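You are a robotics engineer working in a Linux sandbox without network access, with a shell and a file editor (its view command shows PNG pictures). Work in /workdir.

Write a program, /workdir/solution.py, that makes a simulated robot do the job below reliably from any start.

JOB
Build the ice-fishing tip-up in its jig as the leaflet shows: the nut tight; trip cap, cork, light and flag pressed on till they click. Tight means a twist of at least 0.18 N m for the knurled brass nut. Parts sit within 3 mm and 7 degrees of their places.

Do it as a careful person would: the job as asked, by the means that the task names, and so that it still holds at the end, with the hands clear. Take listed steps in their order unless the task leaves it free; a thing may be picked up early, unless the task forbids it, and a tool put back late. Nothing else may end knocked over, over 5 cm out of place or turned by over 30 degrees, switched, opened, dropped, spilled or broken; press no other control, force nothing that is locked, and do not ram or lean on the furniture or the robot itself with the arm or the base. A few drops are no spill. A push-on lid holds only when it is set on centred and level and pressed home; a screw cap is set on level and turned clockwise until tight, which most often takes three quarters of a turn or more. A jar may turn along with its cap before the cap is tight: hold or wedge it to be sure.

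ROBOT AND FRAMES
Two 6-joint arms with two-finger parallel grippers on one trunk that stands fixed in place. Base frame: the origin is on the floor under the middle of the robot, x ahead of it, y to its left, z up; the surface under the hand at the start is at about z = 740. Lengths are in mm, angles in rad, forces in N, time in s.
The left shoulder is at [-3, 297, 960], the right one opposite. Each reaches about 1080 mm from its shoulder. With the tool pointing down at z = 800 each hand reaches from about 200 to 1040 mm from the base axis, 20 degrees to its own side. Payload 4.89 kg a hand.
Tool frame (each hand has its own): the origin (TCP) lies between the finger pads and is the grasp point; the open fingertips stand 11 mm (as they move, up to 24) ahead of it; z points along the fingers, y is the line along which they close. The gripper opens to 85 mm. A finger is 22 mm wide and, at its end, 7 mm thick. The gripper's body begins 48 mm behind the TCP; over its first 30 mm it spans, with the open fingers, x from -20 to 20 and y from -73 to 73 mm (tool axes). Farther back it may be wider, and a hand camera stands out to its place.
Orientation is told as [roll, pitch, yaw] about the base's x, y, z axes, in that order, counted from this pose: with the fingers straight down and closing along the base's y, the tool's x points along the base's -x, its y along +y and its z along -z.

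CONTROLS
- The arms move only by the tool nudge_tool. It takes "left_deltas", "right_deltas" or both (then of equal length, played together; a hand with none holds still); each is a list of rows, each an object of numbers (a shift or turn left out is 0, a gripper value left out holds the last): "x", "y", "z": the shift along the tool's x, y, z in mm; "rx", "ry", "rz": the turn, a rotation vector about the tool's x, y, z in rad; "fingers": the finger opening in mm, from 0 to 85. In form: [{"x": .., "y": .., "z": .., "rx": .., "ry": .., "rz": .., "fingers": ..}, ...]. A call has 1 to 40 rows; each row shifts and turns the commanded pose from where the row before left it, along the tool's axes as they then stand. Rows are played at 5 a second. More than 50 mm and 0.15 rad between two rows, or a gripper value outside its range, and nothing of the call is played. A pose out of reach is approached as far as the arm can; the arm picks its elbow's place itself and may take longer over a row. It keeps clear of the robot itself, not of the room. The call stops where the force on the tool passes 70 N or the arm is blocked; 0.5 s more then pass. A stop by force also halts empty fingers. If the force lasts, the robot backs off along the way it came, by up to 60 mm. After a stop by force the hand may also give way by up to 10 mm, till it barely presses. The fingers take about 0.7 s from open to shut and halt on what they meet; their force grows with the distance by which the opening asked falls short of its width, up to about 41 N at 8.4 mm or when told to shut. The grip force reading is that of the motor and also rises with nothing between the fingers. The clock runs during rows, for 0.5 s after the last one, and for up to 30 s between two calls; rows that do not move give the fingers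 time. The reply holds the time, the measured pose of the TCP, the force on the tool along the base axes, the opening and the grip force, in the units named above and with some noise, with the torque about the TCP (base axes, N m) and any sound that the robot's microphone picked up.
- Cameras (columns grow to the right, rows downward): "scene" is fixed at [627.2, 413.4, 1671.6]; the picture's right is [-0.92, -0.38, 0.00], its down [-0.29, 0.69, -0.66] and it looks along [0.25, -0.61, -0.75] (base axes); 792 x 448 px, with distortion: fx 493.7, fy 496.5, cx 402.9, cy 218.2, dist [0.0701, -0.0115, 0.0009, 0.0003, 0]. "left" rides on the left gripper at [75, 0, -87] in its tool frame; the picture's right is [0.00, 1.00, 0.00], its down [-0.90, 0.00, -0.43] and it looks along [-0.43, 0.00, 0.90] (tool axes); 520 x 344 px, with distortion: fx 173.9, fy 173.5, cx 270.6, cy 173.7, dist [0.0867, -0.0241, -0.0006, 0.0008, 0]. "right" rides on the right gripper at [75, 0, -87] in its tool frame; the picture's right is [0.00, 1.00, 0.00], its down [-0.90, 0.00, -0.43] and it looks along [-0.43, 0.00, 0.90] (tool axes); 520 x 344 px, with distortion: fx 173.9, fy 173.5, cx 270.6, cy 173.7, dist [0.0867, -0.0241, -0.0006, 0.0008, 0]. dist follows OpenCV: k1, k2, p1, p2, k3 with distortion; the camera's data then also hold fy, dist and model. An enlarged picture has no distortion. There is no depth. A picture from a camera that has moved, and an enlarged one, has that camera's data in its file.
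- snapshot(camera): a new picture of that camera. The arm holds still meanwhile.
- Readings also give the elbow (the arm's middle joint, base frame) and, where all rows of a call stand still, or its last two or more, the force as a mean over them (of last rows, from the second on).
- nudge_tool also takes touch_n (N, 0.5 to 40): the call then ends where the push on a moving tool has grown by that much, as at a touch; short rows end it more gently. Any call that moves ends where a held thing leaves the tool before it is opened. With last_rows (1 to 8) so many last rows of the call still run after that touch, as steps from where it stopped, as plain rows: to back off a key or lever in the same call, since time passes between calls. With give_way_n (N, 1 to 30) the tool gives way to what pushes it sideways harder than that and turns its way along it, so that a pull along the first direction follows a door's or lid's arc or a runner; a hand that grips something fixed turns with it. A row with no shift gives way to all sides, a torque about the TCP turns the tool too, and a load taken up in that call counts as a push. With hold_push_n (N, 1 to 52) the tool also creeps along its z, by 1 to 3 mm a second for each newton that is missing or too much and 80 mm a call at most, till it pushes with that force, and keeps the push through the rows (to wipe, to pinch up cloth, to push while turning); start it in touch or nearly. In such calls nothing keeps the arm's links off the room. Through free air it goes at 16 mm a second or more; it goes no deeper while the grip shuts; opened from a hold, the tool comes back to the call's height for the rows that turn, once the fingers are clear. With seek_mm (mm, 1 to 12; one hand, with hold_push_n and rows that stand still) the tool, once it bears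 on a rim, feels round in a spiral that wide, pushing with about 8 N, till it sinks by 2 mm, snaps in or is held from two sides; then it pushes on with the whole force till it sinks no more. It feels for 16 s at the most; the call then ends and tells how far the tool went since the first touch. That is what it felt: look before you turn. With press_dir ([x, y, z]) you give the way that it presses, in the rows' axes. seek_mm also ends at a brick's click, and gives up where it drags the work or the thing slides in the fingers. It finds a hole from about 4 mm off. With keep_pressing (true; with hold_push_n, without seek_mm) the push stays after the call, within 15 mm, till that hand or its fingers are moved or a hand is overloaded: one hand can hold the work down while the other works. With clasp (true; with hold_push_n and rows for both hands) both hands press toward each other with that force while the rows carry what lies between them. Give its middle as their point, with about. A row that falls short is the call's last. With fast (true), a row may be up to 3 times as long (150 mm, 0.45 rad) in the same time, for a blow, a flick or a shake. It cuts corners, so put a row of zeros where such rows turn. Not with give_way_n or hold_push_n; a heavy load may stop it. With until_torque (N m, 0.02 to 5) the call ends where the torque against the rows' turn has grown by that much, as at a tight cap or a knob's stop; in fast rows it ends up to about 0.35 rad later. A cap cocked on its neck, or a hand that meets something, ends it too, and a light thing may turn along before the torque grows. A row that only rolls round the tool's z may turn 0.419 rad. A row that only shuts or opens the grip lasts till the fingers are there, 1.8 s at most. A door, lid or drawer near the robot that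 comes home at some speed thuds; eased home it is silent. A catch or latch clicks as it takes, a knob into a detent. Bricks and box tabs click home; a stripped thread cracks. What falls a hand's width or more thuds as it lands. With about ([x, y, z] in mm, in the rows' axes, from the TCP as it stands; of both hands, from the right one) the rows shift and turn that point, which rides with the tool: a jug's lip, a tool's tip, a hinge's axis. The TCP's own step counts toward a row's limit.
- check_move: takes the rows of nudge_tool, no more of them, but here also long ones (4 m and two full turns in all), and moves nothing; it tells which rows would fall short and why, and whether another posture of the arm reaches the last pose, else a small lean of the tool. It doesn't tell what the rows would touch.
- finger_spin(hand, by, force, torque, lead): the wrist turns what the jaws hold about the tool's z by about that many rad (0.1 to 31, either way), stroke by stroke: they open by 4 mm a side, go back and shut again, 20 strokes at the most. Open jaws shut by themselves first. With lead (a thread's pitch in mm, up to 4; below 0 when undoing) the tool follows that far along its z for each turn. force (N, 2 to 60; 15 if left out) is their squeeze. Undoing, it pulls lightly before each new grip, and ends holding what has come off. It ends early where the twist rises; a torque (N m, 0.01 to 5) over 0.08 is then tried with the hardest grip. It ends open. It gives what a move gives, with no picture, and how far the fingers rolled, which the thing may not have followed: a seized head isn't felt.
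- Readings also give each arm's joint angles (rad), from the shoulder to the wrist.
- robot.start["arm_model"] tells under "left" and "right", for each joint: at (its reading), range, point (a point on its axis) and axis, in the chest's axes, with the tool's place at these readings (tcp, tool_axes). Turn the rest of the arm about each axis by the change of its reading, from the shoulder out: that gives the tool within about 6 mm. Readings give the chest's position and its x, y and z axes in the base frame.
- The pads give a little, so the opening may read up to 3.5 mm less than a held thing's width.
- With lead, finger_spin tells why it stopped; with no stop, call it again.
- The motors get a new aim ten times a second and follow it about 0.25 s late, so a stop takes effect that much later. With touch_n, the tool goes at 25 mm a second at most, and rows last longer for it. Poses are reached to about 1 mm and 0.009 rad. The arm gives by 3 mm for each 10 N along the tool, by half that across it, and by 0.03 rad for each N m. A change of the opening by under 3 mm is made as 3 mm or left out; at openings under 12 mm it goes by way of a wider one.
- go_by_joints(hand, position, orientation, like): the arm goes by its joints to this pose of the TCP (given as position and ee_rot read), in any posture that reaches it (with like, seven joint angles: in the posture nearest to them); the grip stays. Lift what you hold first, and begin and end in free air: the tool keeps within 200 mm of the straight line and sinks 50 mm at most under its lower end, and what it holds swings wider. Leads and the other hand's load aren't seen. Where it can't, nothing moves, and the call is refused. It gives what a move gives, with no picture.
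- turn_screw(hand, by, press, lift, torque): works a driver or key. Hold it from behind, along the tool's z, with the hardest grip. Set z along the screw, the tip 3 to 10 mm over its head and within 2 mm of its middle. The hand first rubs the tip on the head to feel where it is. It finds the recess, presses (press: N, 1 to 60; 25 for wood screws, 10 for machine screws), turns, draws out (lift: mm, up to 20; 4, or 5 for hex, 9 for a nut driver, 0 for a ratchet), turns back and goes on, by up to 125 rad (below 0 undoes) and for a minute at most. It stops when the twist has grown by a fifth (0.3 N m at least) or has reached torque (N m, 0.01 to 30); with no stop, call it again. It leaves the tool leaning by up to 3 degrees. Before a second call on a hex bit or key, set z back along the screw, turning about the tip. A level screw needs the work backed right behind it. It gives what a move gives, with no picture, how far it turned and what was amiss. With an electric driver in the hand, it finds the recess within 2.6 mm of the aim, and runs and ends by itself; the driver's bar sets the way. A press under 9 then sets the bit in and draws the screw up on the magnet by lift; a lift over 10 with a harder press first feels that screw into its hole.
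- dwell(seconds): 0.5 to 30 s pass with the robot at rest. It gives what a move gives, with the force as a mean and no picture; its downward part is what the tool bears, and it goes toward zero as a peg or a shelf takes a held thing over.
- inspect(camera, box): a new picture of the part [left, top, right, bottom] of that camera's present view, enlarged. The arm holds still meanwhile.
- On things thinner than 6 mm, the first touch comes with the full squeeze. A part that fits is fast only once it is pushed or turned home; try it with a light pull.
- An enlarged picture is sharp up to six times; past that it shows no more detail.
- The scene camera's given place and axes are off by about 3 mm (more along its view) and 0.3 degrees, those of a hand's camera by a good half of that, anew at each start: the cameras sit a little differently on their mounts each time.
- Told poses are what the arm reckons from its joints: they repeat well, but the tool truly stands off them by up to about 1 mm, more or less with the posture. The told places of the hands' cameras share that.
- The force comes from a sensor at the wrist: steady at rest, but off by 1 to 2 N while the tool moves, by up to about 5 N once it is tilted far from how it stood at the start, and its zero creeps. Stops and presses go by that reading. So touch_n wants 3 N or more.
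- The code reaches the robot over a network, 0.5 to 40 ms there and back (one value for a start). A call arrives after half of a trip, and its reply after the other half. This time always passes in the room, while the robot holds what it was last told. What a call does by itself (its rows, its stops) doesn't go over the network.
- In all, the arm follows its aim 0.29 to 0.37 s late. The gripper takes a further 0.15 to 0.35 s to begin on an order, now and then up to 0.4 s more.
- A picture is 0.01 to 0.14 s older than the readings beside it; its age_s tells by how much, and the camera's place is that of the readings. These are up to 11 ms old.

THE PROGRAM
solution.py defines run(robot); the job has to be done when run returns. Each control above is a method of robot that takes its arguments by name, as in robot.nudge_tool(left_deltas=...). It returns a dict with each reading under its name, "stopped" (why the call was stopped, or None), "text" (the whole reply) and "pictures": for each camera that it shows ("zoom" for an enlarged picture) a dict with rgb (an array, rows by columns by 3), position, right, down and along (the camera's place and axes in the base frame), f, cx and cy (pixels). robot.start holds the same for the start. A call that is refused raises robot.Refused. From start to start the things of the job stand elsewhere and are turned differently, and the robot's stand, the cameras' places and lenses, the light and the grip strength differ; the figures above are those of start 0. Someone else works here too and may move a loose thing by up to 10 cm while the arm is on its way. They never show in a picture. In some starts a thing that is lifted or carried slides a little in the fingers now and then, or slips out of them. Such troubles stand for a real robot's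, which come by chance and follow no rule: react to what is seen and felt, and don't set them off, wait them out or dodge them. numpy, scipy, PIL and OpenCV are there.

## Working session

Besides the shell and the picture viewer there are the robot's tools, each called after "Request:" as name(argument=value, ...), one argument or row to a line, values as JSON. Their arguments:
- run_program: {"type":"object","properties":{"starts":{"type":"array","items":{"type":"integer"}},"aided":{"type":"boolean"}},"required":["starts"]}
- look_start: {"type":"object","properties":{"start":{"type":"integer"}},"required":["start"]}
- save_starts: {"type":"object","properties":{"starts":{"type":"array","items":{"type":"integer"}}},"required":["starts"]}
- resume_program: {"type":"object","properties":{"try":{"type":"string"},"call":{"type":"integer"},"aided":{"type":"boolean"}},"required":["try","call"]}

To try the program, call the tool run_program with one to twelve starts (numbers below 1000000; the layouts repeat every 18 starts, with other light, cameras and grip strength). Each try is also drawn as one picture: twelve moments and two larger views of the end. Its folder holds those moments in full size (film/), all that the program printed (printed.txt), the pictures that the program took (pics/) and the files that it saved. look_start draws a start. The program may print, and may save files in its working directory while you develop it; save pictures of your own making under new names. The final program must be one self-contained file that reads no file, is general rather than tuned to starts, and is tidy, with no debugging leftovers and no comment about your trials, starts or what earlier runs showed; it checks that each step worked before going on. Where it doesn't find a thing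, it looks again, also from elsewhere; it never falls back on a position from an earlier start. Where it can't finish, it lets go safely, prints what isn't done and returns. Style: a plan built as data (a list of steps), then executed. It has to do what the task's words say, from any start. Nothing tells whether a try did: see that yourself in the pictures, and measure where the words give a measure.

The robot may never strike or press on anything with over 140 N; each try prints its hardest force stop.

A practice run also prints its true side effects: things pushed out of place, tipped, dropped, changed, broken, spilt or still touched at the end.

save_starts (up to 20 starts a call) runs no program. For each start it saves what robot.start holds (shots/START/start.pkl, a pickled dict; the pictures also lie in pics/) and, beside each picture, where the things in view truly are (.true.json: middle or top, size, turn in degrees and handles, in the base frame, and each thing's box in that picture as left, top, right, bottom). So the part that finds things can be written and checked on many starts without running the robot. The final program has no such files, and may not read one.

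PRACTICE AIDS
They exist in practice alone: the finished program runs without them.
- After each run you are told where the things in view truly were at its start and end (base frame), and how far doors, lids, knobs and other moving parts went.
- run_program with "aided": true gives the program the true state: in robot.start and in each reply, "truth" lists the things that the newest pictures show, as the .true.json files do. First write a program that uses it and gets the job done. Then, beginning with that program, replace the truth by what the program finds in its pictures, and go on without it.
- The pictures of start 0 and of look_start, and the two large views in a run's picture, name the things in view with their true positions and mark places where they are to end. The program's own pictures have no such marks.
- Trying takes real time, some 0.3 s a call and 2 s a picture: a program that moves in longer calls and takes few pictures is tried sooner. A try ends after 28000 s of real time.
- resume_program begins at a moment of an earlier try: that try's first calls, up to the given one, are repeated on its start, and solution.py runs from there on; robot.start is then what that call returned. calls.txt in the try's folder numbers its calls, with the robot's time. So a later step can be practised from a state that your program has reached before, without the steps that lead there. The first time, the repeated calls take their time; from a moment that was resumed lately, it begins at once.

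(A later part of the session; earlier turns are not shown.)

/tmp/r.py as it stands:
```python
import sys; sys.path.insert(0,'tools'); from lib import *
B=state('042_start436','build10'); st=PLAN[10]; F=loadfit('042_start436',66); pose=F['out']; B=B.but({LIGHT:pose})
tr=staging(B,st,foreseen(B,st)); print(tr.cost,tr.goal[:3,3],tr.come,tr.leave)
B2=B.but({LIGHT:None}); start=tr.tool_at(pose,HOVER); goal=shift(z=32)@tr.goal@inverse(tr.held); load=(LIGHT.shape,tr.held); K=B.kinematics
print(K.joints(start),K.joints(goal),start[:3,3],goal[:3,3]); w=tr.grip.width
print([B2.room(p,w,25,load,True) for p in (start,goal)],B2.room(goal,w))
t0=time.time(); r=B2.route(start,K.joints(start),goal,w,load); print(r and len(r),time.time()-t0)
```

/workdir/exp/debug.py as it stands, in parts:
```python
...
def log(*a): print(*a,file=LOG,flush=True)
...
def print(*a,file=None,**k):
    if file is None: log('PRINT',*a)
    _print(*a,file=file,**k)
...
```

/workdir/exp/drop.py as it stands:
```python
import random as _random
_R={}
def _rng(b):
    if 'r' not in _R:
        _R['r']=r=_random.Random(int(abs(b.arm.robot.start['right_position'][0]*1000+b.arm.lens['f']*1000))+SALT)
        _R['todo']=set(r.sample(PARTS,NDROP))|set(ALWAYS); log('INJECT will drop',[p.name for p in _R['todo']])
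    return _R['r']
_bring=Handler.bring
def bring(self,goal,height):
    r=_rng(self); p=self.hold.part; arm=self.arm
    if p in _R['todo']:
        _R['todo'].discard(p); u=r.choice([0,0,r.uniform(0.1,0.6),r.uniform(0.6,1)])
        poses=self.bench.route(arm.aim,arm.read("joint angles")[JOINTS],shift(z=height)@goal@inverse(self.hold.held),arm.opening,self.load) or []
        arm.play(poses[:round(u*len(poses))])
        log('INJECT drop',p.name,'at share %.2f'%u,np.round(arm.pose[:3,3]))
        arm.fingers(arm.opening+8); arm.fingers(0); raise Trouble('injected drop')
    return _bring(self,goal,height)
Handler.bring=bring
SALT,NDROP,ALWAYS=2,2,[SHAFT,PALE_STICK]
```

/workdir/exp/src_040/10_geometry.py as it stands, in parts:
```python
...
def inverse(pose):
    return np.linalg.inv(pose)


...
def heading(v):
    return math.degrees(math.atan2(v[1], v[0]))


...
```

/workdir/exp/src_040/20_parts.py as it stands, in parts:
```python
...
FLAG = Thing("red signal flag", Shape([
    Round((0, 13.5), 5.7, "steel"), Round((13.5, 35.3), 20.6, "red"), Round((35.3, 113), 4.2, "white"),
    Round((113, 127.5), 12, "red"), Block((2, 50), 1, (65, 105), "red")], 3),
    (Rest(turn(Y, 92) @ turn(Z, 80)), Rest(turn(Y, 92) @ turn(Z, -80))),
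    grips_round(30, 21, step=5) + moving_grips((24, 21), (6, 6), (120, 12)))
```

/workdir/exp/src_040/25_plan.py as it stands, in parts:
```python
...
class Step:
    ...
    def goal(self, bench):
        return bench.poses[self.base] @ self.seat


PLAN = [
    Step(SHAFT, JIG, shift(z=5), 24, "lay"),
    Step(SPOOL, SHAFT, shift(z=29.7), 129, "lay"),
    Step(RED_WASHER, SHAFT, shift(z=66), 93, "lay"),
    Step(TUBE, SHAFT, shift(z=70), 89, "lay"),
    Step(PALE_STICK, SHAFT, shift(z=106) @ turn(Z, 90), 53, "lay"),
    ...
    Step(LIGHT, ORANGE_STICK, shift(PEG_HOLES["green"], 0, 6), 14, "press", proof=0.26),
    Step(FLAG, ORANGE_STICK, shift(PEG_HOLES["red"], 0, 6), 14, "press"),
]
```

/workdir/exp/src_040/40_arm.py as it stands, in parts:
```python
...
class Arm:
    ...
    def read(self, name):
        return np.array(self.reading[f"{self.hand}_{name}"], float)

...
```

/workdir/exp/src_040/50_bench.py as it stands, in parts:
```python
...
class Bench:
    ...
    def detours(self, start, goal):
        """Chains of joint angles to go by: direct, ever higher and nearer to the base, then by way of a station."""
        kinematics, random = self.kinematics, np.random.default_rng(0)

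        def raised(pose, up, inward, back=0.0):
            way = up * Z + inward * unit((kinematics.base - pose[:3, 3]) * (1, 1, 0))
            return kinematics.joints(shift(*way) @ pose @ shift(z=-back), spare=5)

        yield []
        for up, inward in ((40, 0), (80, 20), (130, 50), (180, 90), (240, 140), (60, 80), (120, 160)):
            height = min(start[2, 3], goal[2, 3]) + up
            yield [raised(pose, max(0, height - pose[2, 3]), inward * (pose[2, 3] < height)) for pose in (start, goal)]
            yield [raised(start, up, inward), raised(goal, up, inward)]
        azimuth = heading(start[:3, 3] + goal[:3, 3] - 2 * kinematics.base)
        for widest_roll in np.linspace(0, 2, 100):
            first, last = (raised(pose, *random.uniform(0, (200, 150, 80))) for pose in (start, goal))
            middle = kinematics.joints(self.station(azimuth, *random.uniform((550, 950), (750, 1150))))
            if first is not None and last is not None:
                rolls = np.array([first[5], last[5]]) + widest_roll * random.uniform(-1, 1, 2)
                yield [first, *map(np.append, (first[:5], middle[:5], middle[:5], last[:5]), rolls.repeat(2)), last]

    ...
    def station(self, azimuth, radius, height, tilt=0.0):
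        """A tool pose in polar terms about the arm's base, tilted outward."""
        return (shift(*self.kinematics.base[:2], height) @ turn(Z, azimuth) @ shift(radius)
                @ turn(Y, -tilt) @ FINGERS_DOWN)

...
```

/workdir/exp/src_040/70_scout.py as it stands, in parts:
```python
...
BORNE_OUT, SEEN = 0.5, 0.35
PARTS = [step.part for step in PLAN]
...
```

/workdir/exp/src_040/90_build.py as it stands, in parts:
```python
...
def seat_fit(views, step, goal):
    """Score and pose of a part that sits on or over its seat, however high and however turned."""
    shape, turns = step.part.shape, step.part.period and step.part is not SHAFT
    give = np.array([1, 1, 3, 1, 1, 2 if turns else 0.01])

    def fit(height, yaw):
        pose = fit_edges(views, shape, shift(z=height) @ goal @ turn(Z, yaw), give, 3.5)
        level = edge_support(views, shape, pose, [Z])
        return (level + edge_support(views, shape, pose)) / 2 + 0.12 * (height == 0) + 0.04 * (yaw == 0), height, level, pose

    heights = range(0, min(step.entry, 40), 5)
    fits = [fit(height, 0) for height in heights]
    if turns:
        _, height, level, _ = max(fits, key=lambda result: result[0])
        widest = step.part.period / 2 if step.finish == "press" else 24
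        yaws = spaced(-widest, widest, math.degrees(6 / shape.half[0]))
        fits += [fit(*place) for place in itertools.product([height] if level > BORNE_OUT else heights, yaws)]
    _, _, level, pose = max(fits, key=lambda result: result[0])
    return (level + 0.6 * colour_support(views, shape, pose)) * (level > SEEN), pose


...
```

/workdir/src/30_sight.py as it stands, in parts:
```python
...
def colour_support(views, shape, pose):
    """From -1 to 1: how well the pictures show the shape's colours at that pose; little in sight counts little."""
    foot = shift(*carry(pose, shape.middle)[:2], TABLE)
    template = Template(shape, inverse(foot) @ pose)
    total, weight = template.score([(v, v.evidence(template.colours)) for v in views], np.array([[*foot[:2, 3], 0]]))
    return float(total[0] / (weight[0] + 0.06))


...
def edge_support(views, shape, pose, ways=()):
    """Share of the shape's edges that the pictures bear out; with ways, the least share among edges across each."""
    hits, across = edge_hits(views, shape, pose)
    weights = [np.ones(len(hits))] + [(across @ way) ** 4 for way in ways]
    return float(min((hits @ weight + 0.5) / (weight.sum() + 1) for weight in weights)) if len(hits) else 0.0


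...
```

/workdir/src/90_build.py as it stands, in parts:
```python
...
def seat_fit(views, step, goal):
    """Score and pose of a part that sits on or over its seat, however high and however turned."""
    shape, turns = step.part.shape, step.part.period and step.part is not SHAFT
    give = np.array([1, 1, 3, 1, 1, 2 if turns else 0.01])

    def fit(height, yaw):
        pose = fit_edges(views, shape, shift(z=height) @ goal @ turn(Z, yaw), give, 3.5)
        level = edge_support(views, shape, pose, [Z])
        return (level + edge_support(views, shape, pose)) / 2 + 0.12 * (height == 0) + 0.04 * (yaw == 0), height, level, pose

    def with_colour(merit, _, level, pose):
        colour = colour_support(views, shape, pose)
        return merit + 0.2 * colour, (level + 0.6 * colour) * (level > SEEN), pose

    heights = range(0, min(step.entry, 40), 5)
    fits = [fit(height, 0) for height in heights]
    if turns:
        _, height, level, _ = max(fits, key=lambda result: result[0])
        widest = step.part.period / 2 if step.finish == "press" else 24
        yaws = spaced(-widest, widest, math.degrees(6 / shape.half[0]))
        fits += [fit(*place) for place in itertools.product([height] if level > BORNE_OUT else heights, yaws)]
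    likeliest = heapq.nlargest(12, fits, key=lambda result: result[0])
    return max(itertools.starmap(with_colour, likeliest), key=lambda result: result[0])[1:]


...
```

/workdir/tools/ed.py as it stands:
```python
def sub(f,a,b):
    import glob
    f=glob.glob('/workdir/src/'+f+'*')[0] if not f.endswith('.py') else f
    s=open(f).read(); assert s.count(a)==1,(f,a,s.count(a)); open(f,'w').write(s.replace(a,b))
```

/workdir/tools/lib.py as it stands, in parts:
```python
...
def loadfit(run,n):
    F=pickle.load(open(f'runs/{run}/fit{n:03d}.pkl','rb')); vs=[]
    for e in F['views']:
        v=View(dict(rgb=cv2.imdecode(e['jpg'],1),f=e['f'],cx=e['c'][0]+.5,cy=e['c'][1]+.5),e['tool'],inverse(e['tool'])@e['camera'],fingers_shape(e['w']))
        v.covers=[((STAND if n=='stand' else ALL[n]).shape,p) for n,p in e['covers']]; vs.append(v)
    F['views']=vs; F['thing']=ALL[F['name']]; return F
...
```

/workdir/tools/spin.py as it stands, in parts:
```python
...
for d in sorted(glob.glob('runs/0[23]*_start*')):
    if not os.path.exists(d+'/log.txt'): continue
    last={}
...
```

View /tmp/v.png

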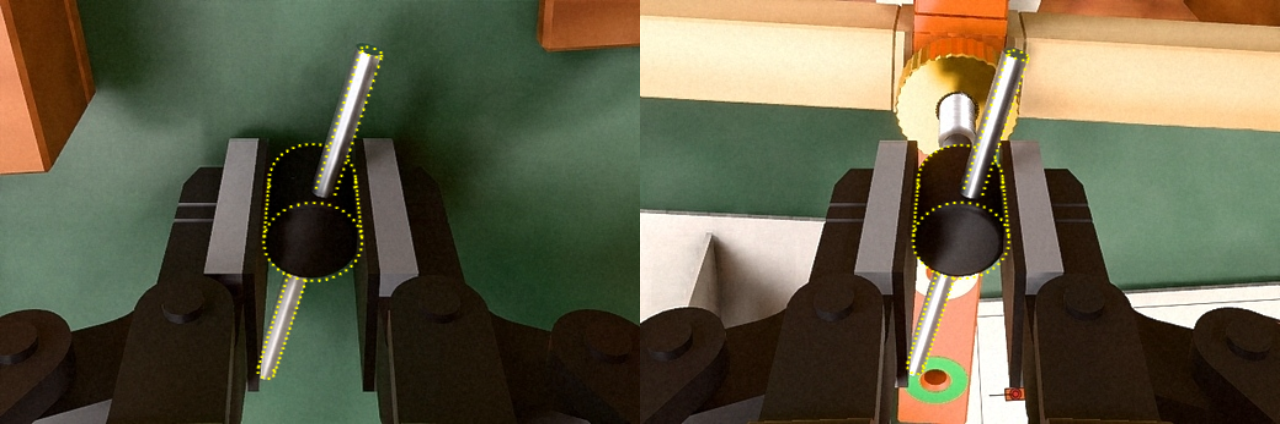

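```bash
cd /workdir && cat > /tmp/e.py <<'P'
exec(open('tools/ed.py').read())
sub('90','''    def with_colour(merit, _, level, pose):
        colour = colour_support(views, shape, pose)
        return merit + 0.2 * colour, (level + 0.6 * colour) * (level > SEEN), pose

''','')
sub('90','''    likeliest = heapq.nlargest(12, fits, key=lambda result: result[0])
    return max(itertools.starmap(with_colour, likeliest), key=lambda result: result[0])[1:]
''','''    _, _, level, pose = max(fits, key=lambda result: result[0])
    return (level + 0.6 * colour_support(views, shape, pose)) * (level > SEEN), pose
''')
sub('90','''        level = edge_support(views, shape, pose, [Z])
        return (level + edge_support(views, shape, pose)) / 2 + 0.12''','''        level, overall = edge_support(views, shape, pose, [Z]), edge_support(views, shape, pose)
        return level / 2 + overall / (1 if step.part is FLAG else 2) + 0.12''')
sub('50','''        """Chains of joint angles to go by: direct, ever higher and nearer to the base, then by way of a station."""''','''        """Chains of joint angles to go by: direct, ever higher and nearer to the base, first out from under
        what hangs over the hand, then by way of a station.
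        """''')
sub('50','''        azimuth = heading(start[:3, 3] + goal[:3, 3] - 2 * kinematics.base)
''','''        for inward, up in itertools.product((60, 120, 180), (100, 200)):
            yield [raised(start, 0, inward), raised(start, up, inward), raised(goal, up, inward), raised(goal, 0, inward)]
        azimuth = heading(start[:3, 3] + goal[:3, 3] - 2 * kinematics.base)
''')
P
python3 /tmp/e.py; python3 /tmp/r.py; cat > /tmp/s2.py <<'P'
import sys; sys.path.insert(0,'tools'); from lib import *
import re
from multiprocessing import Pool
def work(a):
    d,n,line=a; F=loadfit(d,n); st=PLAN[PARTS.index(F['thing'])]; g=F['pose']
    sc,pose=seat_fit(F['views'],st,g); e=inverse(g)@pose
    return d,n,round(sc,2),round(e[2,3],1),round(heading(e[:3,0])),line[-62:]
jobs=[]
for d in sorted(glob.glob('runs/03[36]_*')+glob.glob('runs/04[12]_*')):
    for l in open(d+'/log.txt'):
        if (m:=re.match(r'FIT (\d+) seat (flag)',l)) and os.path.exists(f'{d}/fit{int(m[1]):03d}.pkl'): jobs.append((d[5:],int(m[1]),l.strip()))
print(len(jobs))
with Pool(6) as p:
    for r in p.imap(work,jobs):
        if r[2]<0.5 or abs(r[4])>3 or abs(r[3])>2.5 or 'askew False fastened True' not in r[5]: print(r,flush=True)
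P
OMP_NUM_THREADS=1 timeout 500 python3 /tmp/s2.py
```

```text
5.11051625028075 [ 793.5  -357.55  749.31] [-0.03  0.71  0.71] [0. 0. 1.]
[ 0.25  0.95  1.17  1.92  2.33 -1.28] [-0.42  0.79  1.56  2.19  0.8   1.34] [ 787.03 -267.37  807.98] [ 778.78 -412.51  797.4 ]
[np.float64(16.879583303483884), 25.0] 12.0
75 0.8128728866577148
39
('033_start1', 90, 0.47, np.float64(-0.1), 0, 'err [-0.2  0.3 -0.3] yaw 179.8/180.0 askew False fastened True')
('033_start13', 84, 0.37, np.float64(-0.2), 1, 'r [-0.  -0.6 -0.2] yaw -179.0/-179.0 askew False fastened True')
('033_start7', 85, 0.45, np.float64(0.9), 2, 'r [ 0.3 -0.8  0.7] yaw -133.5/-134.0 askew False fastened True')
('036_start7', 84, 0.46, np.float64(0.5), 0, 'r [ 0.5 -1.6  0.3] yaw -134.6/-135.0 askew False fastened True')
('041_start414', 68, 0.5, np.float64(-0.6), -5, '] err [39.8 -1.9 -1.9] yaw -2.7/176.0 askew True fastened True')
('041_start420', 78, 0.39, np.float64(-0.2), 1, 'r [ 0.1  0.7 -0.2] yaw -179.4/-179.0 askew False fastened True')
('041_start439', 80, 0.44, np.float64(0.6), 0, 'r [ 0.4 -0.3  1.1] yaw -134.7/-135.0 askew False fastened True')
('041_start441', 65, 0.55, np.float64(-0.5), -6, ' err [ 0.   0.3 -1.4] yaw 173.9/174.0 askew True fastened True')
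('042_start428', 75, 0.3, np.float64(-0.2), 3, ' err [40.  -1.7  0.7] yaw -4.5/-178.0 askew True fastened True')
('042_start429', 72, 0.29, np.float64(-0.7), 1, '-235.8  856.9] err [ 1.   0.4 -0.2] yaw 180.0/-178.0 NOT FOUND')
('042_start430', 70, 0.37, np.float64(0.1), 1, 'r [ 0.3 -0.4 -0.2] yaw -178.9/-178.0 askew False fastened True')
('042_start434', 72, 0.48, np.float64(-0.7), 1, 'r [-0.3  0.5 -0.2] yaw -179.1/-179.0 askew False fastened True')
```

```bash
cd /workdir && sed -i 's/shift(PEG_HOLES\["red"\], 0, 6), 14, "press")/shift(PEG_HOLES["red"], 0, 6), 14, "press", proof=0.2)/' src/25_plan.py && tail -3 src/25_plan.py && sed -i 's/^SALT,NDROP,ALWAYS=.*/SALT,NDROP,ALWAYS=3,2,[FLAG,CAP]/' exp/drop.py && bash tools/build.sh exp/debug.py exp/drop.py && rm -rf exp/src_043 && cp -r src exp/src_043
```

```text
    Step(LIGHT, ORANGE_STICK, shift(PEG_HOLES["green"], 0, 6), 14, "press", proof=0.26),
    Step(FLAG, ORANGE_STICK, shift(PEG_HOLES["red"], 0, 6), 14, "press", proof=0.2),
]
```

Request:
run_program(
  starts=[500,501,502,503,504,505,506,507,508,509,510,511],
  aided=true,
)

```text
start 500: the program ran to its end; ended at 1715 s after 708 calls; force stops 0; side effects: none; picture: runs/043_start500/film.png
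truly, at the start (base frame, mm): spool shaft middle [910.0, -560.0, 824.0], turned -90.0 degrees; line spool middle [811.0, -600.0, 758.0], turned -5.0 degrees; red drag washer middle [870.0, -90.0, 756.0], turned -90.0 degrees; black guide tube middle [650.0, -544.0, 758.0], turned -85.0 degrees; pale cross stick middle [719.0, -113.0, 750.0], turned -120.0 degrees; orange flag stick middle [1030.0, -189.0, 750.0], turned 88.0 degrees; steel top washer middle [870.0, -35.0, 756.0], turned -90.0 degrees; knurled brass nut middle [967.0, -666.0, 747.0], turned -168.0 degrees; black trip cap middle [674.0, -614.0, 749.0], turned -162.0 degrees; red signal flag middle [827.0, -438.0, 748.0], turned 9.0 degrees; green strike light middle [950.0, -557.0, 749.0], turned 57.0 degrees; hook cork middle [843.0, -493.0, 749.0], turned -107.0 degrees
truly, at the end (base frame, mm): spool shaft middle [890.0, -335.0, 825.0], turned -93.0 degrees; line spool middle [890.0, -335.0, 793.0], turned -66.0 degrees; red drag washer middle [890.0, -335.0, 813.0], turned 4.0 degrees; black guide tube middle [890.0, -335.0, 833.0], turned -58.0 degrees; pale cross stick middle [890.0, -335.0, 861.0], turned 90.0 degrees; orange flag stick middle [890.0, -335.0, 861.0], turned 180.0 degrees; steel top washer middle [890.0, -335.0, 873.0], turned 171.0 degrees; knurled brass nut middle [890.0, -335.0, 882.0], turned 174.0 degrees; black trip cap middle [712.0, -566.0, 748.0], turned 78.0 degrees; red signal flag middle [729.0, -425.0, 747.0], turned -105.0 degrees; green strike light middle [950.0, -557.0, 749.0], turned 57.0 degrees; hook cork middle [843.0, -493.0, 749.0], turned -107.0 degrees
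Setback: injected drop.
Setback: injected drop.
Setback: the part has slipped out on the way.
Setback: the red drag washer wasn't grasped.
Setback: the orange flag stick has slipped out.
Setback: injected drop.
Setback: the black trip cap wasn't grasped.
Setback: the black trip cap wasn't grasped.
Setback: the black trip cap wasn't grasped.
Setback: the black trip cap wasn't grasped.
Setback: the black trip cap wasn't grasped.
Setback: the black trip cap wasn't grasped.
Setback: the black trip cap wasn't grasped.
Setback: the black trip cap wasn't grasped.
Setback: the black trip cap wasn't grasped.
Giving up: the black trip cap can't be put in place.
Not done: black trip cap, hook cork, green strike light, red signal flag.

start 501: the program ran to its end; ended at 1409 s after 569 calls; force stops 0; side effects: none; picture: runs/043_start501/film.png
truly, at the start (base frame, mm): spool shaft middle [910.0, -460.0, 824.0], turned -90.0 degrees; line spool middle [976.0, -315.0, 758.0], turned 3.0 degrees; red drag washer middle [870.0, 10.0, 756.0], turned -90.0 degrees; black guide tube middle [826.0, -471.0, 758.0], turned 157.0 degrees; pale cross stick middle [734.0, -221.0, 750.0], turned -84.0 degrees; orange flag stick middle [798.0, 50.0, 750.0], turned 89.0 degrees; steel top washer middle [870.0, 65.0, 756.0], turned -90.0 degrees; knurled brass nut middle [1001.0, -597.0, 747.0], turned 61.0 degrees; black trip cap middle [656.0, -151.0, 749.0], turned 21.0 degrees; red signal flag middle [978.0, -624.0, 746.0], turned -9.0 degrees; green strike light middle [951.0, -509.0, 749.0], turned 39.0 degrees; hook cork middle [839.0, -531.0, 749.0], turned -165.0 degrees
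truly, at the end (base frame, mm): spool shaft middle [890.0, -235.0, 825.0], turned -93.0 degrees; line spool middle [890.0, -236.0, 793.0], turned 31.0 degrees; red drag washer middle [891.0, -235.0, 813.0], turned -158.0 degrees; black guide tube middle [890.0, -235.0, 833.0], turned -176.0 degrees; pale cross stick middle [890.0, -234.0, 861.0], turned -90.0 degrees; orange flag stick middle [890.0, -235.0, 861.0], turned -180.0 degrees; steel top washer middle [890.0, -235.0, 873.0], turned -165.0 degrees; knurled brass nut middle [890.0, -235.0, 882.0], turned 50.0 degrees; black trip cap middle [890.0, -235.0, 904.0], turned 1.0 degrees; red signal flag middle [765.0, -236.0, 921.0], turned -177.0 degrees; green strike light middle [995.0, -235.0, 881.0], turned 180.0 degrees; hook cork middle [952.0, -235.0, 875.0], turned -165.0 degrees
Setback: injected drop.
Setback: injected drop.
Setback: injected drop.
Setback: injected drop.
The tip-up is built.

start 502: the program ran to its end; ended at 1268 s after 556 calls; force stops 0; side effects: none; picture: runs/043_start502/film.png
truly, at the start (base frame, mm): spool shaft middle [910.0, -510.0, 824.0], turned -90.0 degrees; line spool middle [836.0, -740.0, 758.0], turned -91.0 degrees; red drag washer middle [870.0, -40.0, 756.0], turned -90.0 degrees; black guide tube middle [811.0, -507.0, 758.0], turned -57.0 degrees; pale cross stick middle [683.0, -171.0, 750.0], turned 108.0 degrees; orange flag stick middle [800.0, -250.0, 750.0], turned 104.0 degrees; steel top washer middle [870.0, 17.0, 756.0], turned -86.0 degrees; knurled brass nut middle [673.0, -359.0, 747.0], turned -95.0 degrees; black trip cap middle [670.0, -506.0, 749.0], turned 76.0 degrees; red signal flag middle [823.0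, -400.0, 748.0], turned 78.0 degrees; green strike light middle [807.0, -449.0, 749.0], turned -7.0 degrees; hook cork middle [852.0, -574.0, 749.0], turned -66.0 degrees
truly, at the end (base frame, mm): spool shaft middle [890.0, -285.0, 825.0], turned -93.0 degrees; line spool middle [890.0, -285.0, 793.0], turned -106.0 degrees; red drag washer middle [890.0, -285.0, 813.0], turned -157.0 degrees; black guide tube middle [889.0, -285.0, 833.0], turned -30.0 degrees; pale cross stick middle [890.0, -285.0, 861.0], turned -90.0 degrees; orange flag stick middle [890.0, -285.0, 861.0], turned -180.0 degrees; steel top washer middle [890.0, -285.0, 873.0], turned -157.0 degrees; knurled brass nut middle [889.0, -285.0, 882.0], turned 159.0 degrees; black trip cap middle [889.0, -285.0, 904.0], turned 180.0 degrees; red signal flag middle [765.0, -286.0, 920.0], turned -179.0 degrees; green strike light middle [995.0, -284.0, 882.0], turned 172.0 degrees; hook cork middle [952.0, -285.0, 875.0], turned -154.0 degrees
Setback: injected drop.
Setback: injected drop.
Setback: the pale cross stick has slipped out.
Setback: injected drop.
Setback: injected drop.
The tip-up is built.

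start 503: the program ran to its end; ended at 1482 s after 594 calls; force stops 0; side effects: none; picture: runs/043_start503/film.png
truly, at the start (base frame, mm): spool shaft middle [910.0, -510.0, 824.0], turned -90.0 degrees; line spool middle [960.0, -757.0, 758.0], turned 70.0 degrees; red drag washer middle [870.0, -40.0, 756.0], turned -90.0 degrees; black guide tube middle [808.0, -693.0, 758.0], turned -148.0 degrees; pale cross stick middle [751.0, -155.0, 750.0], turned 107.0 degrees; orange flag stick middle [649.0, -145.0, 750.0], turned 97.0 degrees; steel top washer middle [870.0, 11.0, 756.0], turned -93.0 degrees; knurled brass nut middle [972.0, -573.0, 747.0], turned 73.0 degrees; black trip cap middle [827.0, -506.0, 749.0], turned -102.0 degrees; red signal flag middle [723.0, -618.0, 746.0], turned 33.0 degrees; green strike light middle [799.0, -593.0, 749.0], turned -19.0 degrees; hook cork middle [800.0, -306.0, 749.0], turned 40.0 degrees
truly, at the end (base frame, mm): spool shaft middle [890.0, -285.0, 825.0], turned -93.0 degrees; line spool middle [890.0, -285.0, 793.0], turned 97.0 degrees; red drag washer middle [890.0, -284.0, 813.0], turned -151.0 degrees; black guide tube middle [889.0, -285.0, 833.0], turned -122.0 degrees; pale cross stick middle [890.0, -285.0, 861.0], turned -90.0 degrees; orange flag stick middle [890.0, -285.0, 861.0], turned -180.0 degrees; steel top washer middle [890.0, -285.0, 873.0], turned -171.0 degrees; knurled brass nut middle [889.0, -285.0, 882.0], turned 67.0 degrees; black trip cap middle [889.0, -285.0, 904.0], turned 0.0 degrees; red signal flag middle [765.0, -285.0, 920.0], turned 179.0 degrees; green strike light middle [995.0, -285.0, 882.0], turned 177.0 degrees; hook cork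 middle [952.0, -285.0, 875.0], turned 25.0 degrees
Setback: injected drop.
Setback: injected drop.
Setback: injected drop.
The tip-up is built.

start 504: the program ran to its end; ended at 1647 s after 739 calls; force stops 0; side effects: none; picture: runs/043_start504/film.png
truly, at the start (base frame, mm): spool shaft middle [910.0, -460.0, 824.0], turned -90.0 degrees; line spool middle [983.0, -267.0, 758.0], turned -64.0 degrees; red drag washer middle [870.0, 10.0, 756.0], turned -90.0 degrees; black guide tube middle [778.0, -403.0, 758.0], turned -75.0 degrees; pale cross stick middle [664.0, -103.0, 750.0], turned 100.0 degrees; orange flag stick middle [798.0, -26.0, 750.0], turned 76.0 degrees; steel top washer middle [870.0, 65.0, 756.0], turned -90.0 degrees; knurled brass nut middle [976.0, -386.0, 747.0], turned -80.0 degrees; black trip cap middle [956.0, -677.0, 749.0], turned 109.0 degrees; red signal flag middle [886.0, -724.0, 746.0], turned -23.0 degrees; green strike light middle [672.0, -324.0, 749.0], turned -155.0 degrees; hook cork middle [755.0, -338.0, 749.0], turned 11.0 degrees
truly, at the end (base frame, mm): spool shaft middle [890.0, -235.0, 824.0], turned -90.0 degrees; line spool middle [890.0, -235.0, 793.0], turned -139.0 degrees; red drag washer middle [890.0, -235.0, 813.0], turned -153.0 degrees; black guide tube middle [889.0, -235.0, 833.0], turned -76.0 degrees; pale cross stick middle [890.0, -235.0, 861.0], turned 90.0 degrees; orange flag stick middle [831.0, -246.0, 833.0], turned -152.0 degrees; steel top washer middle [691.0, -401.0, 742.0], turned -180.0 degrees; knurled brass nut middle [976.0, -386.0, 747.0], turned -80.0 degrees; black trip cap middle [956.0, -677.0, 749.0], turned 109.0 degrees; red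 signal flag middle [886.0, -724.0, 746.0], turned -23.0 degrees; green strike light middle [672.0, -324.0, 749.0], turned -155.0 degrees; hook cork middle [755.0, -338.0, 749.0], turned 11.0 degrees
Setback: injected drop.
Setback: the orange flag stick isn't found.
Setback: the orange flag stick isn't found.
Setback: the orange flag stick isn't found.
Setback: the orange flag stick isn't found.
Setback: the orange flag stick isn't found.
Setback: the orange flag stick isn't found.
Setback: the orange flag stick isn't found.
Setback: the orange flag stick isn't found.
Setback: the orange flag stick isn't found.
Giving up: the orange flag stick can't be put in place.
Not done: orange flag stick, steel top washer, knurled brass nut, black trip cap, hook cork, green strike light, red signal flag.

start 505: the program ran to its end; ended at 1225 s after 507 calls; force stops 0; side effects: none; picture: runs/043_start505/film.png
truly, at the start (base frame, mm): spool shaft middle [910.0, -460.0, 824.0], turned -90.0 degrees; line spool middle [975.0, -147.0, 758.0], turned -72.0 degrees; red drag washer middle [870.0, 10.0, 756.0], turned -90.0 degrees; black guide tube middle [833.0, -438.0, 758.0], turned -7.0 degrees; pale cross stick middle [700.0, 35.0, 750.0], turned 70.0 degrees; orange flag stick middle [782.0, 69.0, 750.0], turned 90.0 degrees; steel top washer middle [870.0, 65.0, 756.0], turned -90.0 degrees; knurled brass nut middle [742.0, -513.0, 747.0], turned 40.0 degrees; black trip cap middle [650.0, -625.0, 749.0], turned 95.0 degrees; red signal flag middle [704.0, -613.0, 750.0], turned -78.0 degrees; green strike light middle [866.0, -306.0, 754.0], turned -5.0 degrees; hook cork middle [977.0, -369.0, 749.0], turned 153.0 degrees
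truly, at the end (base frame, mm): spool shaft middle [890.0, -235.0, 825.0], turned -92.0 degrees; line spool middle [890.0, -235.0, 793.0], turned -149.0 degrees; red drag washer middle [890.0, -235.0, 813.0], turned -154.0 degrees; black guide tube middle [890.0, -235.0, 833.0], turned 28.0 degrees; pale cross stick middle [890.0, -235.0, 861.0], turned 90.0 degrees; orange flag stick middle [890.0, -235.0, 861.0], turned -180.0 degrees; steel top washer middle [890.0, -235.0, 873.0], turned -180.0 degrees; knurled brass nut middle [890.0, -235.0, 882.0], turned 1.0 degrees; black trip cap middle [890.0, -235.0, 904.0], turned -1.0 degrees; red signal flag middle [766.0, -236.0, 921.0], turned -180.0 degrees; green strike light middle [995.0, -235.0, 881.0], turned 158.0 degrees; hook cork middle [952.0, -235.0, 875.0], turned -154.0 degrees
Setback: injected drop.
Setback: injected drop.
Setback: injected drop.
The tip-up is built.

start 506: the program ran to its end; ended at 1551 s after 573 calls; force stops 0; side effects: none; picture: runs/043_start506/film.png
truly, at the start (base frame, mm): spool shaft middle [910.0, -460.0, 824.0], turned -90.0 degrees; line spool middle [667.0, -564.0, 758.0], turned 9.0 degrees; red drag washer middle [870.0, 10.0, 756.0], turned -90.0 degrees; black guide tube middle [783.0, -583.0, 758.0], turned 165.0 degrees; pale cross stick middle [961.0, -50.0, 750.0], turned -84.0 degrees; orange flag stick middle [772.0, 4.0, 750.0], turned 89.0 degrees; steel top washer middle [870.0, 65.0, 756.0], turned -90.0 degrees; knurled brass nut middle [772.0, -318.0, 747.0], turned -90.0 degrees; black trip cap middle [950.0, -400.0, 749.0], turned 161.0 degrees; red signal flag middle [774.0, -419.0, 746.0], turned -116.0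 degrees; green strike light middle [745.0, -544.0, 749.0], turned -179.0 degrees; hook cork middle [958.0, -283.0, 749.0], turned 24.0 degrees
truly, at the end (base frame, mm): spool shaft middle [890.0, -235.0, 825.0], turned -90.0 degrees; line spool middle [891.0, -235.0, 793.0], turned 157.0 degrees; red drag washer middle [890.0, -236.0, 813.0], turned -79.0 degrees; black guide tube middle [890.0, -236.0, 833.0], turned -167.0 degrees; pale cross stick middle [890.0, -236.0, 861.0], turned -90.0 degrees; orange flag stick middle [890.0, -236.0, 861.0], turned -179.0 degrees; steel top washer middle [890.0, -236.0, 873.0], turned -179.0 degrees; knurled brass nut middle [890.0, -235.0, 882.0], turned -50.0 degrees; black trip cap middle [1008.0, -293.0, 748.0], turned -119.0 degrees; red signal flag middle [774.0, -419.0, 747.0], turned -116.0 degrees; green strike light middle [745.0, -544.0, 749.0], turned -179.0 degrees; hook cork middle [714.0, -186.0, 749.0], turned 147.0 degrees
Setback: injected drop.
Setback: injected drop.
Setback: the pale cross stick wasn't grasped.
Setback: injected drop.
Setback: there is no way to take the black trip cap.
Setback: there is no way to take the black trip cap.
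Setback: there is no way to take the black trip cap.
Setback: there is no way to take the black trip cap.
Setback: there is no way to take the black trip cap.
Setback: there is no way to take the black trip cap.
Setback: there is no way to take the black trip cap.
Setback: there is no way to take the black trip cap.
Setback: there is no way to take the black trip cap.
Giving up: the black trip cap can't be put in place.
Not done: black trip cap, hook cork, green strike light, red signal flag.

start 507: the program ran to its end; ended at 1458 s after 591 calls; force stops 0; side effects: none; picture: runs/043_start507/film.png
truly, at the start (base frame, mm): spool shaft middle [910.0, -460.0, 824.0], turned -90.0 degrees; line spool middle [706.0, -604.0, 758.0], turned 113.0 degrees; red drag washer middle [870.0, 10.0, 756.0], turned -90.0 degrees; black guide tube middle [728.0, -181.0, 758.0], turned -142.0 degrees; pale cross stick middle [683.0, 133.0, 750.0], turned 66.0 degrees; orange flag stick middle [783.0, 23.0, 750.0], turned -93.0 degrees; steel top washer middle [869.0, 56.0, 756.0], turned -90.0 degrees; knurled brass nut middle [845.0, -442.0, 747.0], turned -146.0 degrees; black trip cap middle [795.0, -246.0, 749.0], turned -175.0 degrees; red signal flag middle [980.0, -663.0, 746.0], turned -21.0 degrees; green strike light middle [866.0, -626.0, 749.0], turned 66.0 degrees; hook cork middle [643.0, -307.0, 749.0], turned 168.0 degrees
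truly, at the end (base frame, mm): spool shaft middle [890.0, -235.0, 825.0], turned -93.0 degrees; line spool middle [889.0, -235.0, 793.0], turned -98.0 degrees; red drag washer middle [890.0, -235.0, 813.0], turned 173.0 degrees; black guide tube middle [890.0, -235.0, 833.0], turned -142.0 degrees; pale cross stick middle [890.0, -235.0, 861.0], turned -90.0 degrees; orange flag stick middle [890.0, -235.0, 861.0], turned -180.0 degrees; steel top washer middle [890.0, -235.0, 873.0], turned -175.0 degrees; knurled brass nut middle [890.0, -235.0, 882.0], turned 145.0 degrees; black trip cap middle [890.0, -235.0, 904.0], turned 179.0 degrees; red signal flag middle [765.0, -235.0, 921.0], turned -179.0 degrees; green strike light middle [995.0, -234.0, 882.0], turned 154.0 degrees; hook cork middle [952.0, -235.0, 875.0], turned -137.0 degrees
Setback: injected drop.
Setback: the pale cross stick has moved.
Setback: injected drop.
Setback: injected drop.
Setback: injected drop.
The tip-up is built.

start 508: the program ran to its end; ended at 1429 s after 579 calls; force stops 0; side effects: none; picture: runs/043_start508/film.png
truly, at the start (base frame, mm): spool shaft middle [910.0, -510.0, 824.0], turned -90.0 degrees; line spool middle [779.0, -445.0, 758.0], turned -78.0 degrees; red drag washer middle [870.0, -40.0, 756.0], turned -90.0 degrees; black guide tube middle [808.0, -542.0, 758.0], turned -161.0 degrees; pale cross stick middle [662.0, -73.0, 750.0], turned -100.0 degrees; orange flag stick middle [814.0, -3.0, 750.0], turned -92.0 degrees; steel top washer middle [870.0, 15.0, 756.0], turned -90.0 degrees; knurled brass nut middle [984.0, -400.0, 747.0], turned -24.0 degrees; black trip cap middle [652.0, -591.0, 749.0], turned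 53.0 degrees; red signal flag middle [735.0, -612.0, 746.0], turned 67.0 degrees; green strike light middle [790.0, -343.0, 749.0], turned 93.0 degrees; hook cork middle [725.0, -297.0, 749.0], turned 32.0 degrees
truly, at the end (base frame, mm): spool shaft middle [890.0, -285.0, 825.0], turned -93.0 degrees; line spool middle [890.0, -285.0, 793.0], turned 69.0 degrees; red drag washer middle [890.0, -285.0, 813.0], turned -156.0 degrees; black guide tube middle [890.0, -285.0, 833.0], turned 78.0 degrees; pale cross stick middle [890.0, -285.0, 861.0], turned 90.0 degrees; orange flag stick middle [890.0, -285.0, 861.0], turned -180.0 degrees; steel top washer middle [890.0, -285.0, 873.0], turned 166.0 degrees; knurled brass nut middle [890.0, -285.0, 882.0], turned -158.0 degrees; black trip cap middle [891.0, -285.0, 904.0], turned -1.0 degrees; red signal flag middle [766.0, -286.0, 921.0], turned -178.0 degrees; green strike light middle [995.0, -285.0, 881.0], turned -170.0 degrees; hook cork middle [952.0, -285.0, 875.0], turned -168.0 degrees
Setback: injected drop.
Setback: injected drop.
Setback: injected drop.
Setback: there is no room to move the fingers.
Setback: there is no room to move the fingers.
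Setback: there is no room to move the fingers.
Setback: injected drop.
The tip-up is built.

start 509: the program ran to its end; ended at 1389 s after 605 calls; force stops 0; side effects: none; picture: runs/043_start509/film.png
truly, at the start (base frame, mm): spool shaft middle [910.0, -460.0, 824.0], turned -90.0 degrees; line spool middle [780.0, -513.0, 758.0], turned 164.0 degrees; red drag washer middle [870.0, 10.0, 756.0], turned -90.0 degrees; black guide tube middle [849.0, -637.0, 758.0], turned -11.0 degrees; pale cross stick middle [735.0, 94.0, 750.0], turned 107.0 degrees; orange flag stick middle [1009.0, -127.0, 750.0], turned -108.0 degrees; steel top washer middle [870.0, 65.0, 756.0], turned -90.0 degrees; knurled brass nut middle [986.0, -568.0, 747.0], turned -88.0 degrees; black trip cap middle [708.0, -596.0, 749.0], turned -133.0 degrees; red signal flag middle [805.0, -663.0, 746.0], turned 2.0 degrees; green strike light middle [802.0, -606.0, 749.0], turned 29.0 degrees; hook cork middle [703.0, -377.0, 749.0], turned -140.0 degrees
truly, at the end (base frame, mm): spool shaft middle [890.0, -235.0, 825.0], turned -93.0 degrees; line spool middle [890.0, -235.0, 793.0], turned -49.0 degrees; red drag washer middle [890.0, -235.0, 813.0], turned -154.0 degrees; black guide tube middle [889.0, -235.0, 833.0], turned 15.0 degrees; pale cross stick middle [890.0, -235.0, 861.0], turned -90.0 degrees; orange flag stick middle [890.0, -235.0, 861.0], turned -180.0 degrees; steel top washer middle [890.0, -235.0, 873.0], turned -180.0 degrees; knurled brass nut middle [890.0, -235.0, 882.0], turned -48.0 degrees; black trip cap middle [731.0, -552.0, 748.0], turned -125.0 degrees; red signal flag middle [805.0, -663.0, 747.0], turned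 2.0 degrees; green strike light middle [802.0, -606.0, 749.0], turned 29.0 degrees; hook cork middle [703.0, -377.0, 749.0], turned -140.0 degrees
Setback: injected drop.
Setback: injected drop.
Setback: the black trip cap wasn't grasped.
Setback: the black trip cap wasn't grasped.
Setback: the black trip cap wasn't grasped.
Setback: the black trip cap wasn't grasped.
Setback: the black trip cap wasn't grasped.
Setback: the black trip cap wasn't grasped.
Setback: the black trip cap wasn't grasped.
Setback: the black trip cap wasn't grasped.
Setback: the black trip cap wasn't grasped.
Giving up: the black trip cap can't be put in place.
Not done: black trip cap, hook cork, green strike light, red signal flag.

start 510: the program ran to its end; ended at 1417 s after 590 calls; force stops 0; side effects: none; picture: runs/043_start510/film.png
truly, at the start (base frame, mm): spool shaft middle [910.0, -460.0, 824.0], turned -90.0 degrees; line spool middle [977.0, -455.0, 758.0], turned 70.0 degrees; red drag washer middle [870.0, 10.0, 756.0], turned -90.0 degrees; black guide tube middle [644.0, -475.0, 758.0], turned -150.0 degrees; pale cross stick middle [868.0, -81.0, 750.0], turned -174.0 degrees; orange flag stick middle [765.0, 88.0, 750.0], turned 108.0 degrees; steel top washer middle [870.0, 65.0, 756.0], turned -90.0 degrees; knurled brass nut middle [984.0, -641.0, 747.0], turned 33.0 degrees; black trip cap middle [783.0, -296.0, 749.0], turned -167.0 degrees; red signal flag middle [953.0, -671.0, 746.0], turned -160.0 degrees; green strike light middle [799.0, -678.0, 749.0], turned -50.0 degrees; hook cork middle [872.0, -299.0, 754.0], turned -178.0 degrees
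truly, at the end (base frame, mm): spool shaft middle [890.0, -235.0, 825.0], turned -93.0 degrees; line spool middle [890.0, -235.0, 793.0], turned 96.0 degrees; red drag washer middle [890.0, -235.0, 813.0], turned -157.0 degrees; black guide tube middle [889.0, -235.0, 833.0], turned -124.0 degrees; pale cross stick middle [890.0, -235.0, 861.0], turned -90.0 degrees; orange flag stick middle [890.0, -235.0, 861.0], turned -180.0 degrees; steel top washer middle [890.0, -235.0, 873.0], turned 178.0 degrees; knurled brass nut middle [890.0, -235.0, 882.0], turned -35.0 degrees; black trip cap middle [889.0, -235.0, 904.0], turned 180.0 degrees; red signal flag middle [765.0, -236.0, 921.0], turned -180.0 degrees; green strike light middle [994.0, -234.0, 882.0], turned 154.0 degrees; hook cork middle [952.0, -235.0, 875.0], turned -170.0 degrees
Setback: the pale cross stick has slipped out.
Setback: injected drop.
Setback: injected drop.
Setback: injected drop.
Setback: injected drop.
The tip-up is built.

start 511: the program ran to its end; ended at 1416 s after 547 calls; force stops 0; side effects: none; picture: runs/043_start511/film.png
truly, at the start (base frame, mm): spool shaft middle [969.0, -318.0, 824.0], turned -45.0 degrees; line spool middle [879.0, -131.0, 758.0], turned -12.0 degrees; red drag washer middle [608.0, -14.0, 756.0], turned -45.0 degrees; black guide tube middle [611.0, -325.0, 758.0], turned -37.0 degrees; pale cross stick middle [440.0, -21.0, 750.0], turned -51.0 degrees; orange flag stick middle [679.0, -160.0, 750.0], turned -81.0 degrees; steel top washer middle [579.0, 14.0, 756.0], turned -43.0 degrees; knurled brass nut middle [1009.0, -456.0, 747.0], turned 48.0 degrees; black trip cap middle [946.0, -263.0, 749.0], turned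 13.0 degrees; red signal flag middle [896.0, -503.0, 746.0], turned 112.0 degrees; green strike light middle [1078.0, -483.0, 749.0], turned -107.0 degrees; hook cork middle [856.0, -357.0, 749.0], turned -166.0 degrees; tip-up leaflet middle [756.0, 157.0, 873.0], turned -47.0 degrees
truly, at the end (base frame, mm): line spool middle [795.0, -173.0, 793.0], turned -74.0 degrees; red drag washer middle [795.0, -173.0, 813.0], turned 12.0 degrees; black guide tube middle [795.0, -174.0, 833.0], turned -25.0 degrees; pale cross stick middle [795.0, -174.0, 861.0], turned -45.0 degrees; orange flag stick middle [795.0, -174.0, 861.0], turned -135.0 degrees; steel top washer middle [795.0, -174.0, 873.0], turned 19.0 degrees; knurled brass nut middle [795.0, -174.0, 882.0], turned 70.0 degrees; black trip cap middle [795.0, -174.0, 904.0], turned -134.0 degrees; red signal flag middle [706.0, -262.0, 920.0], turned -134.0 degrees; green strike light middle [869.0, -100.0, 882.0], turned 134.0 degrees; hook cork middle [839.0, -130.0, 876.0], turned 145.0 degrees
Setback: injected drop.
Setback: injected drop.
Setback: injected drop.
The tip-up is built.
```

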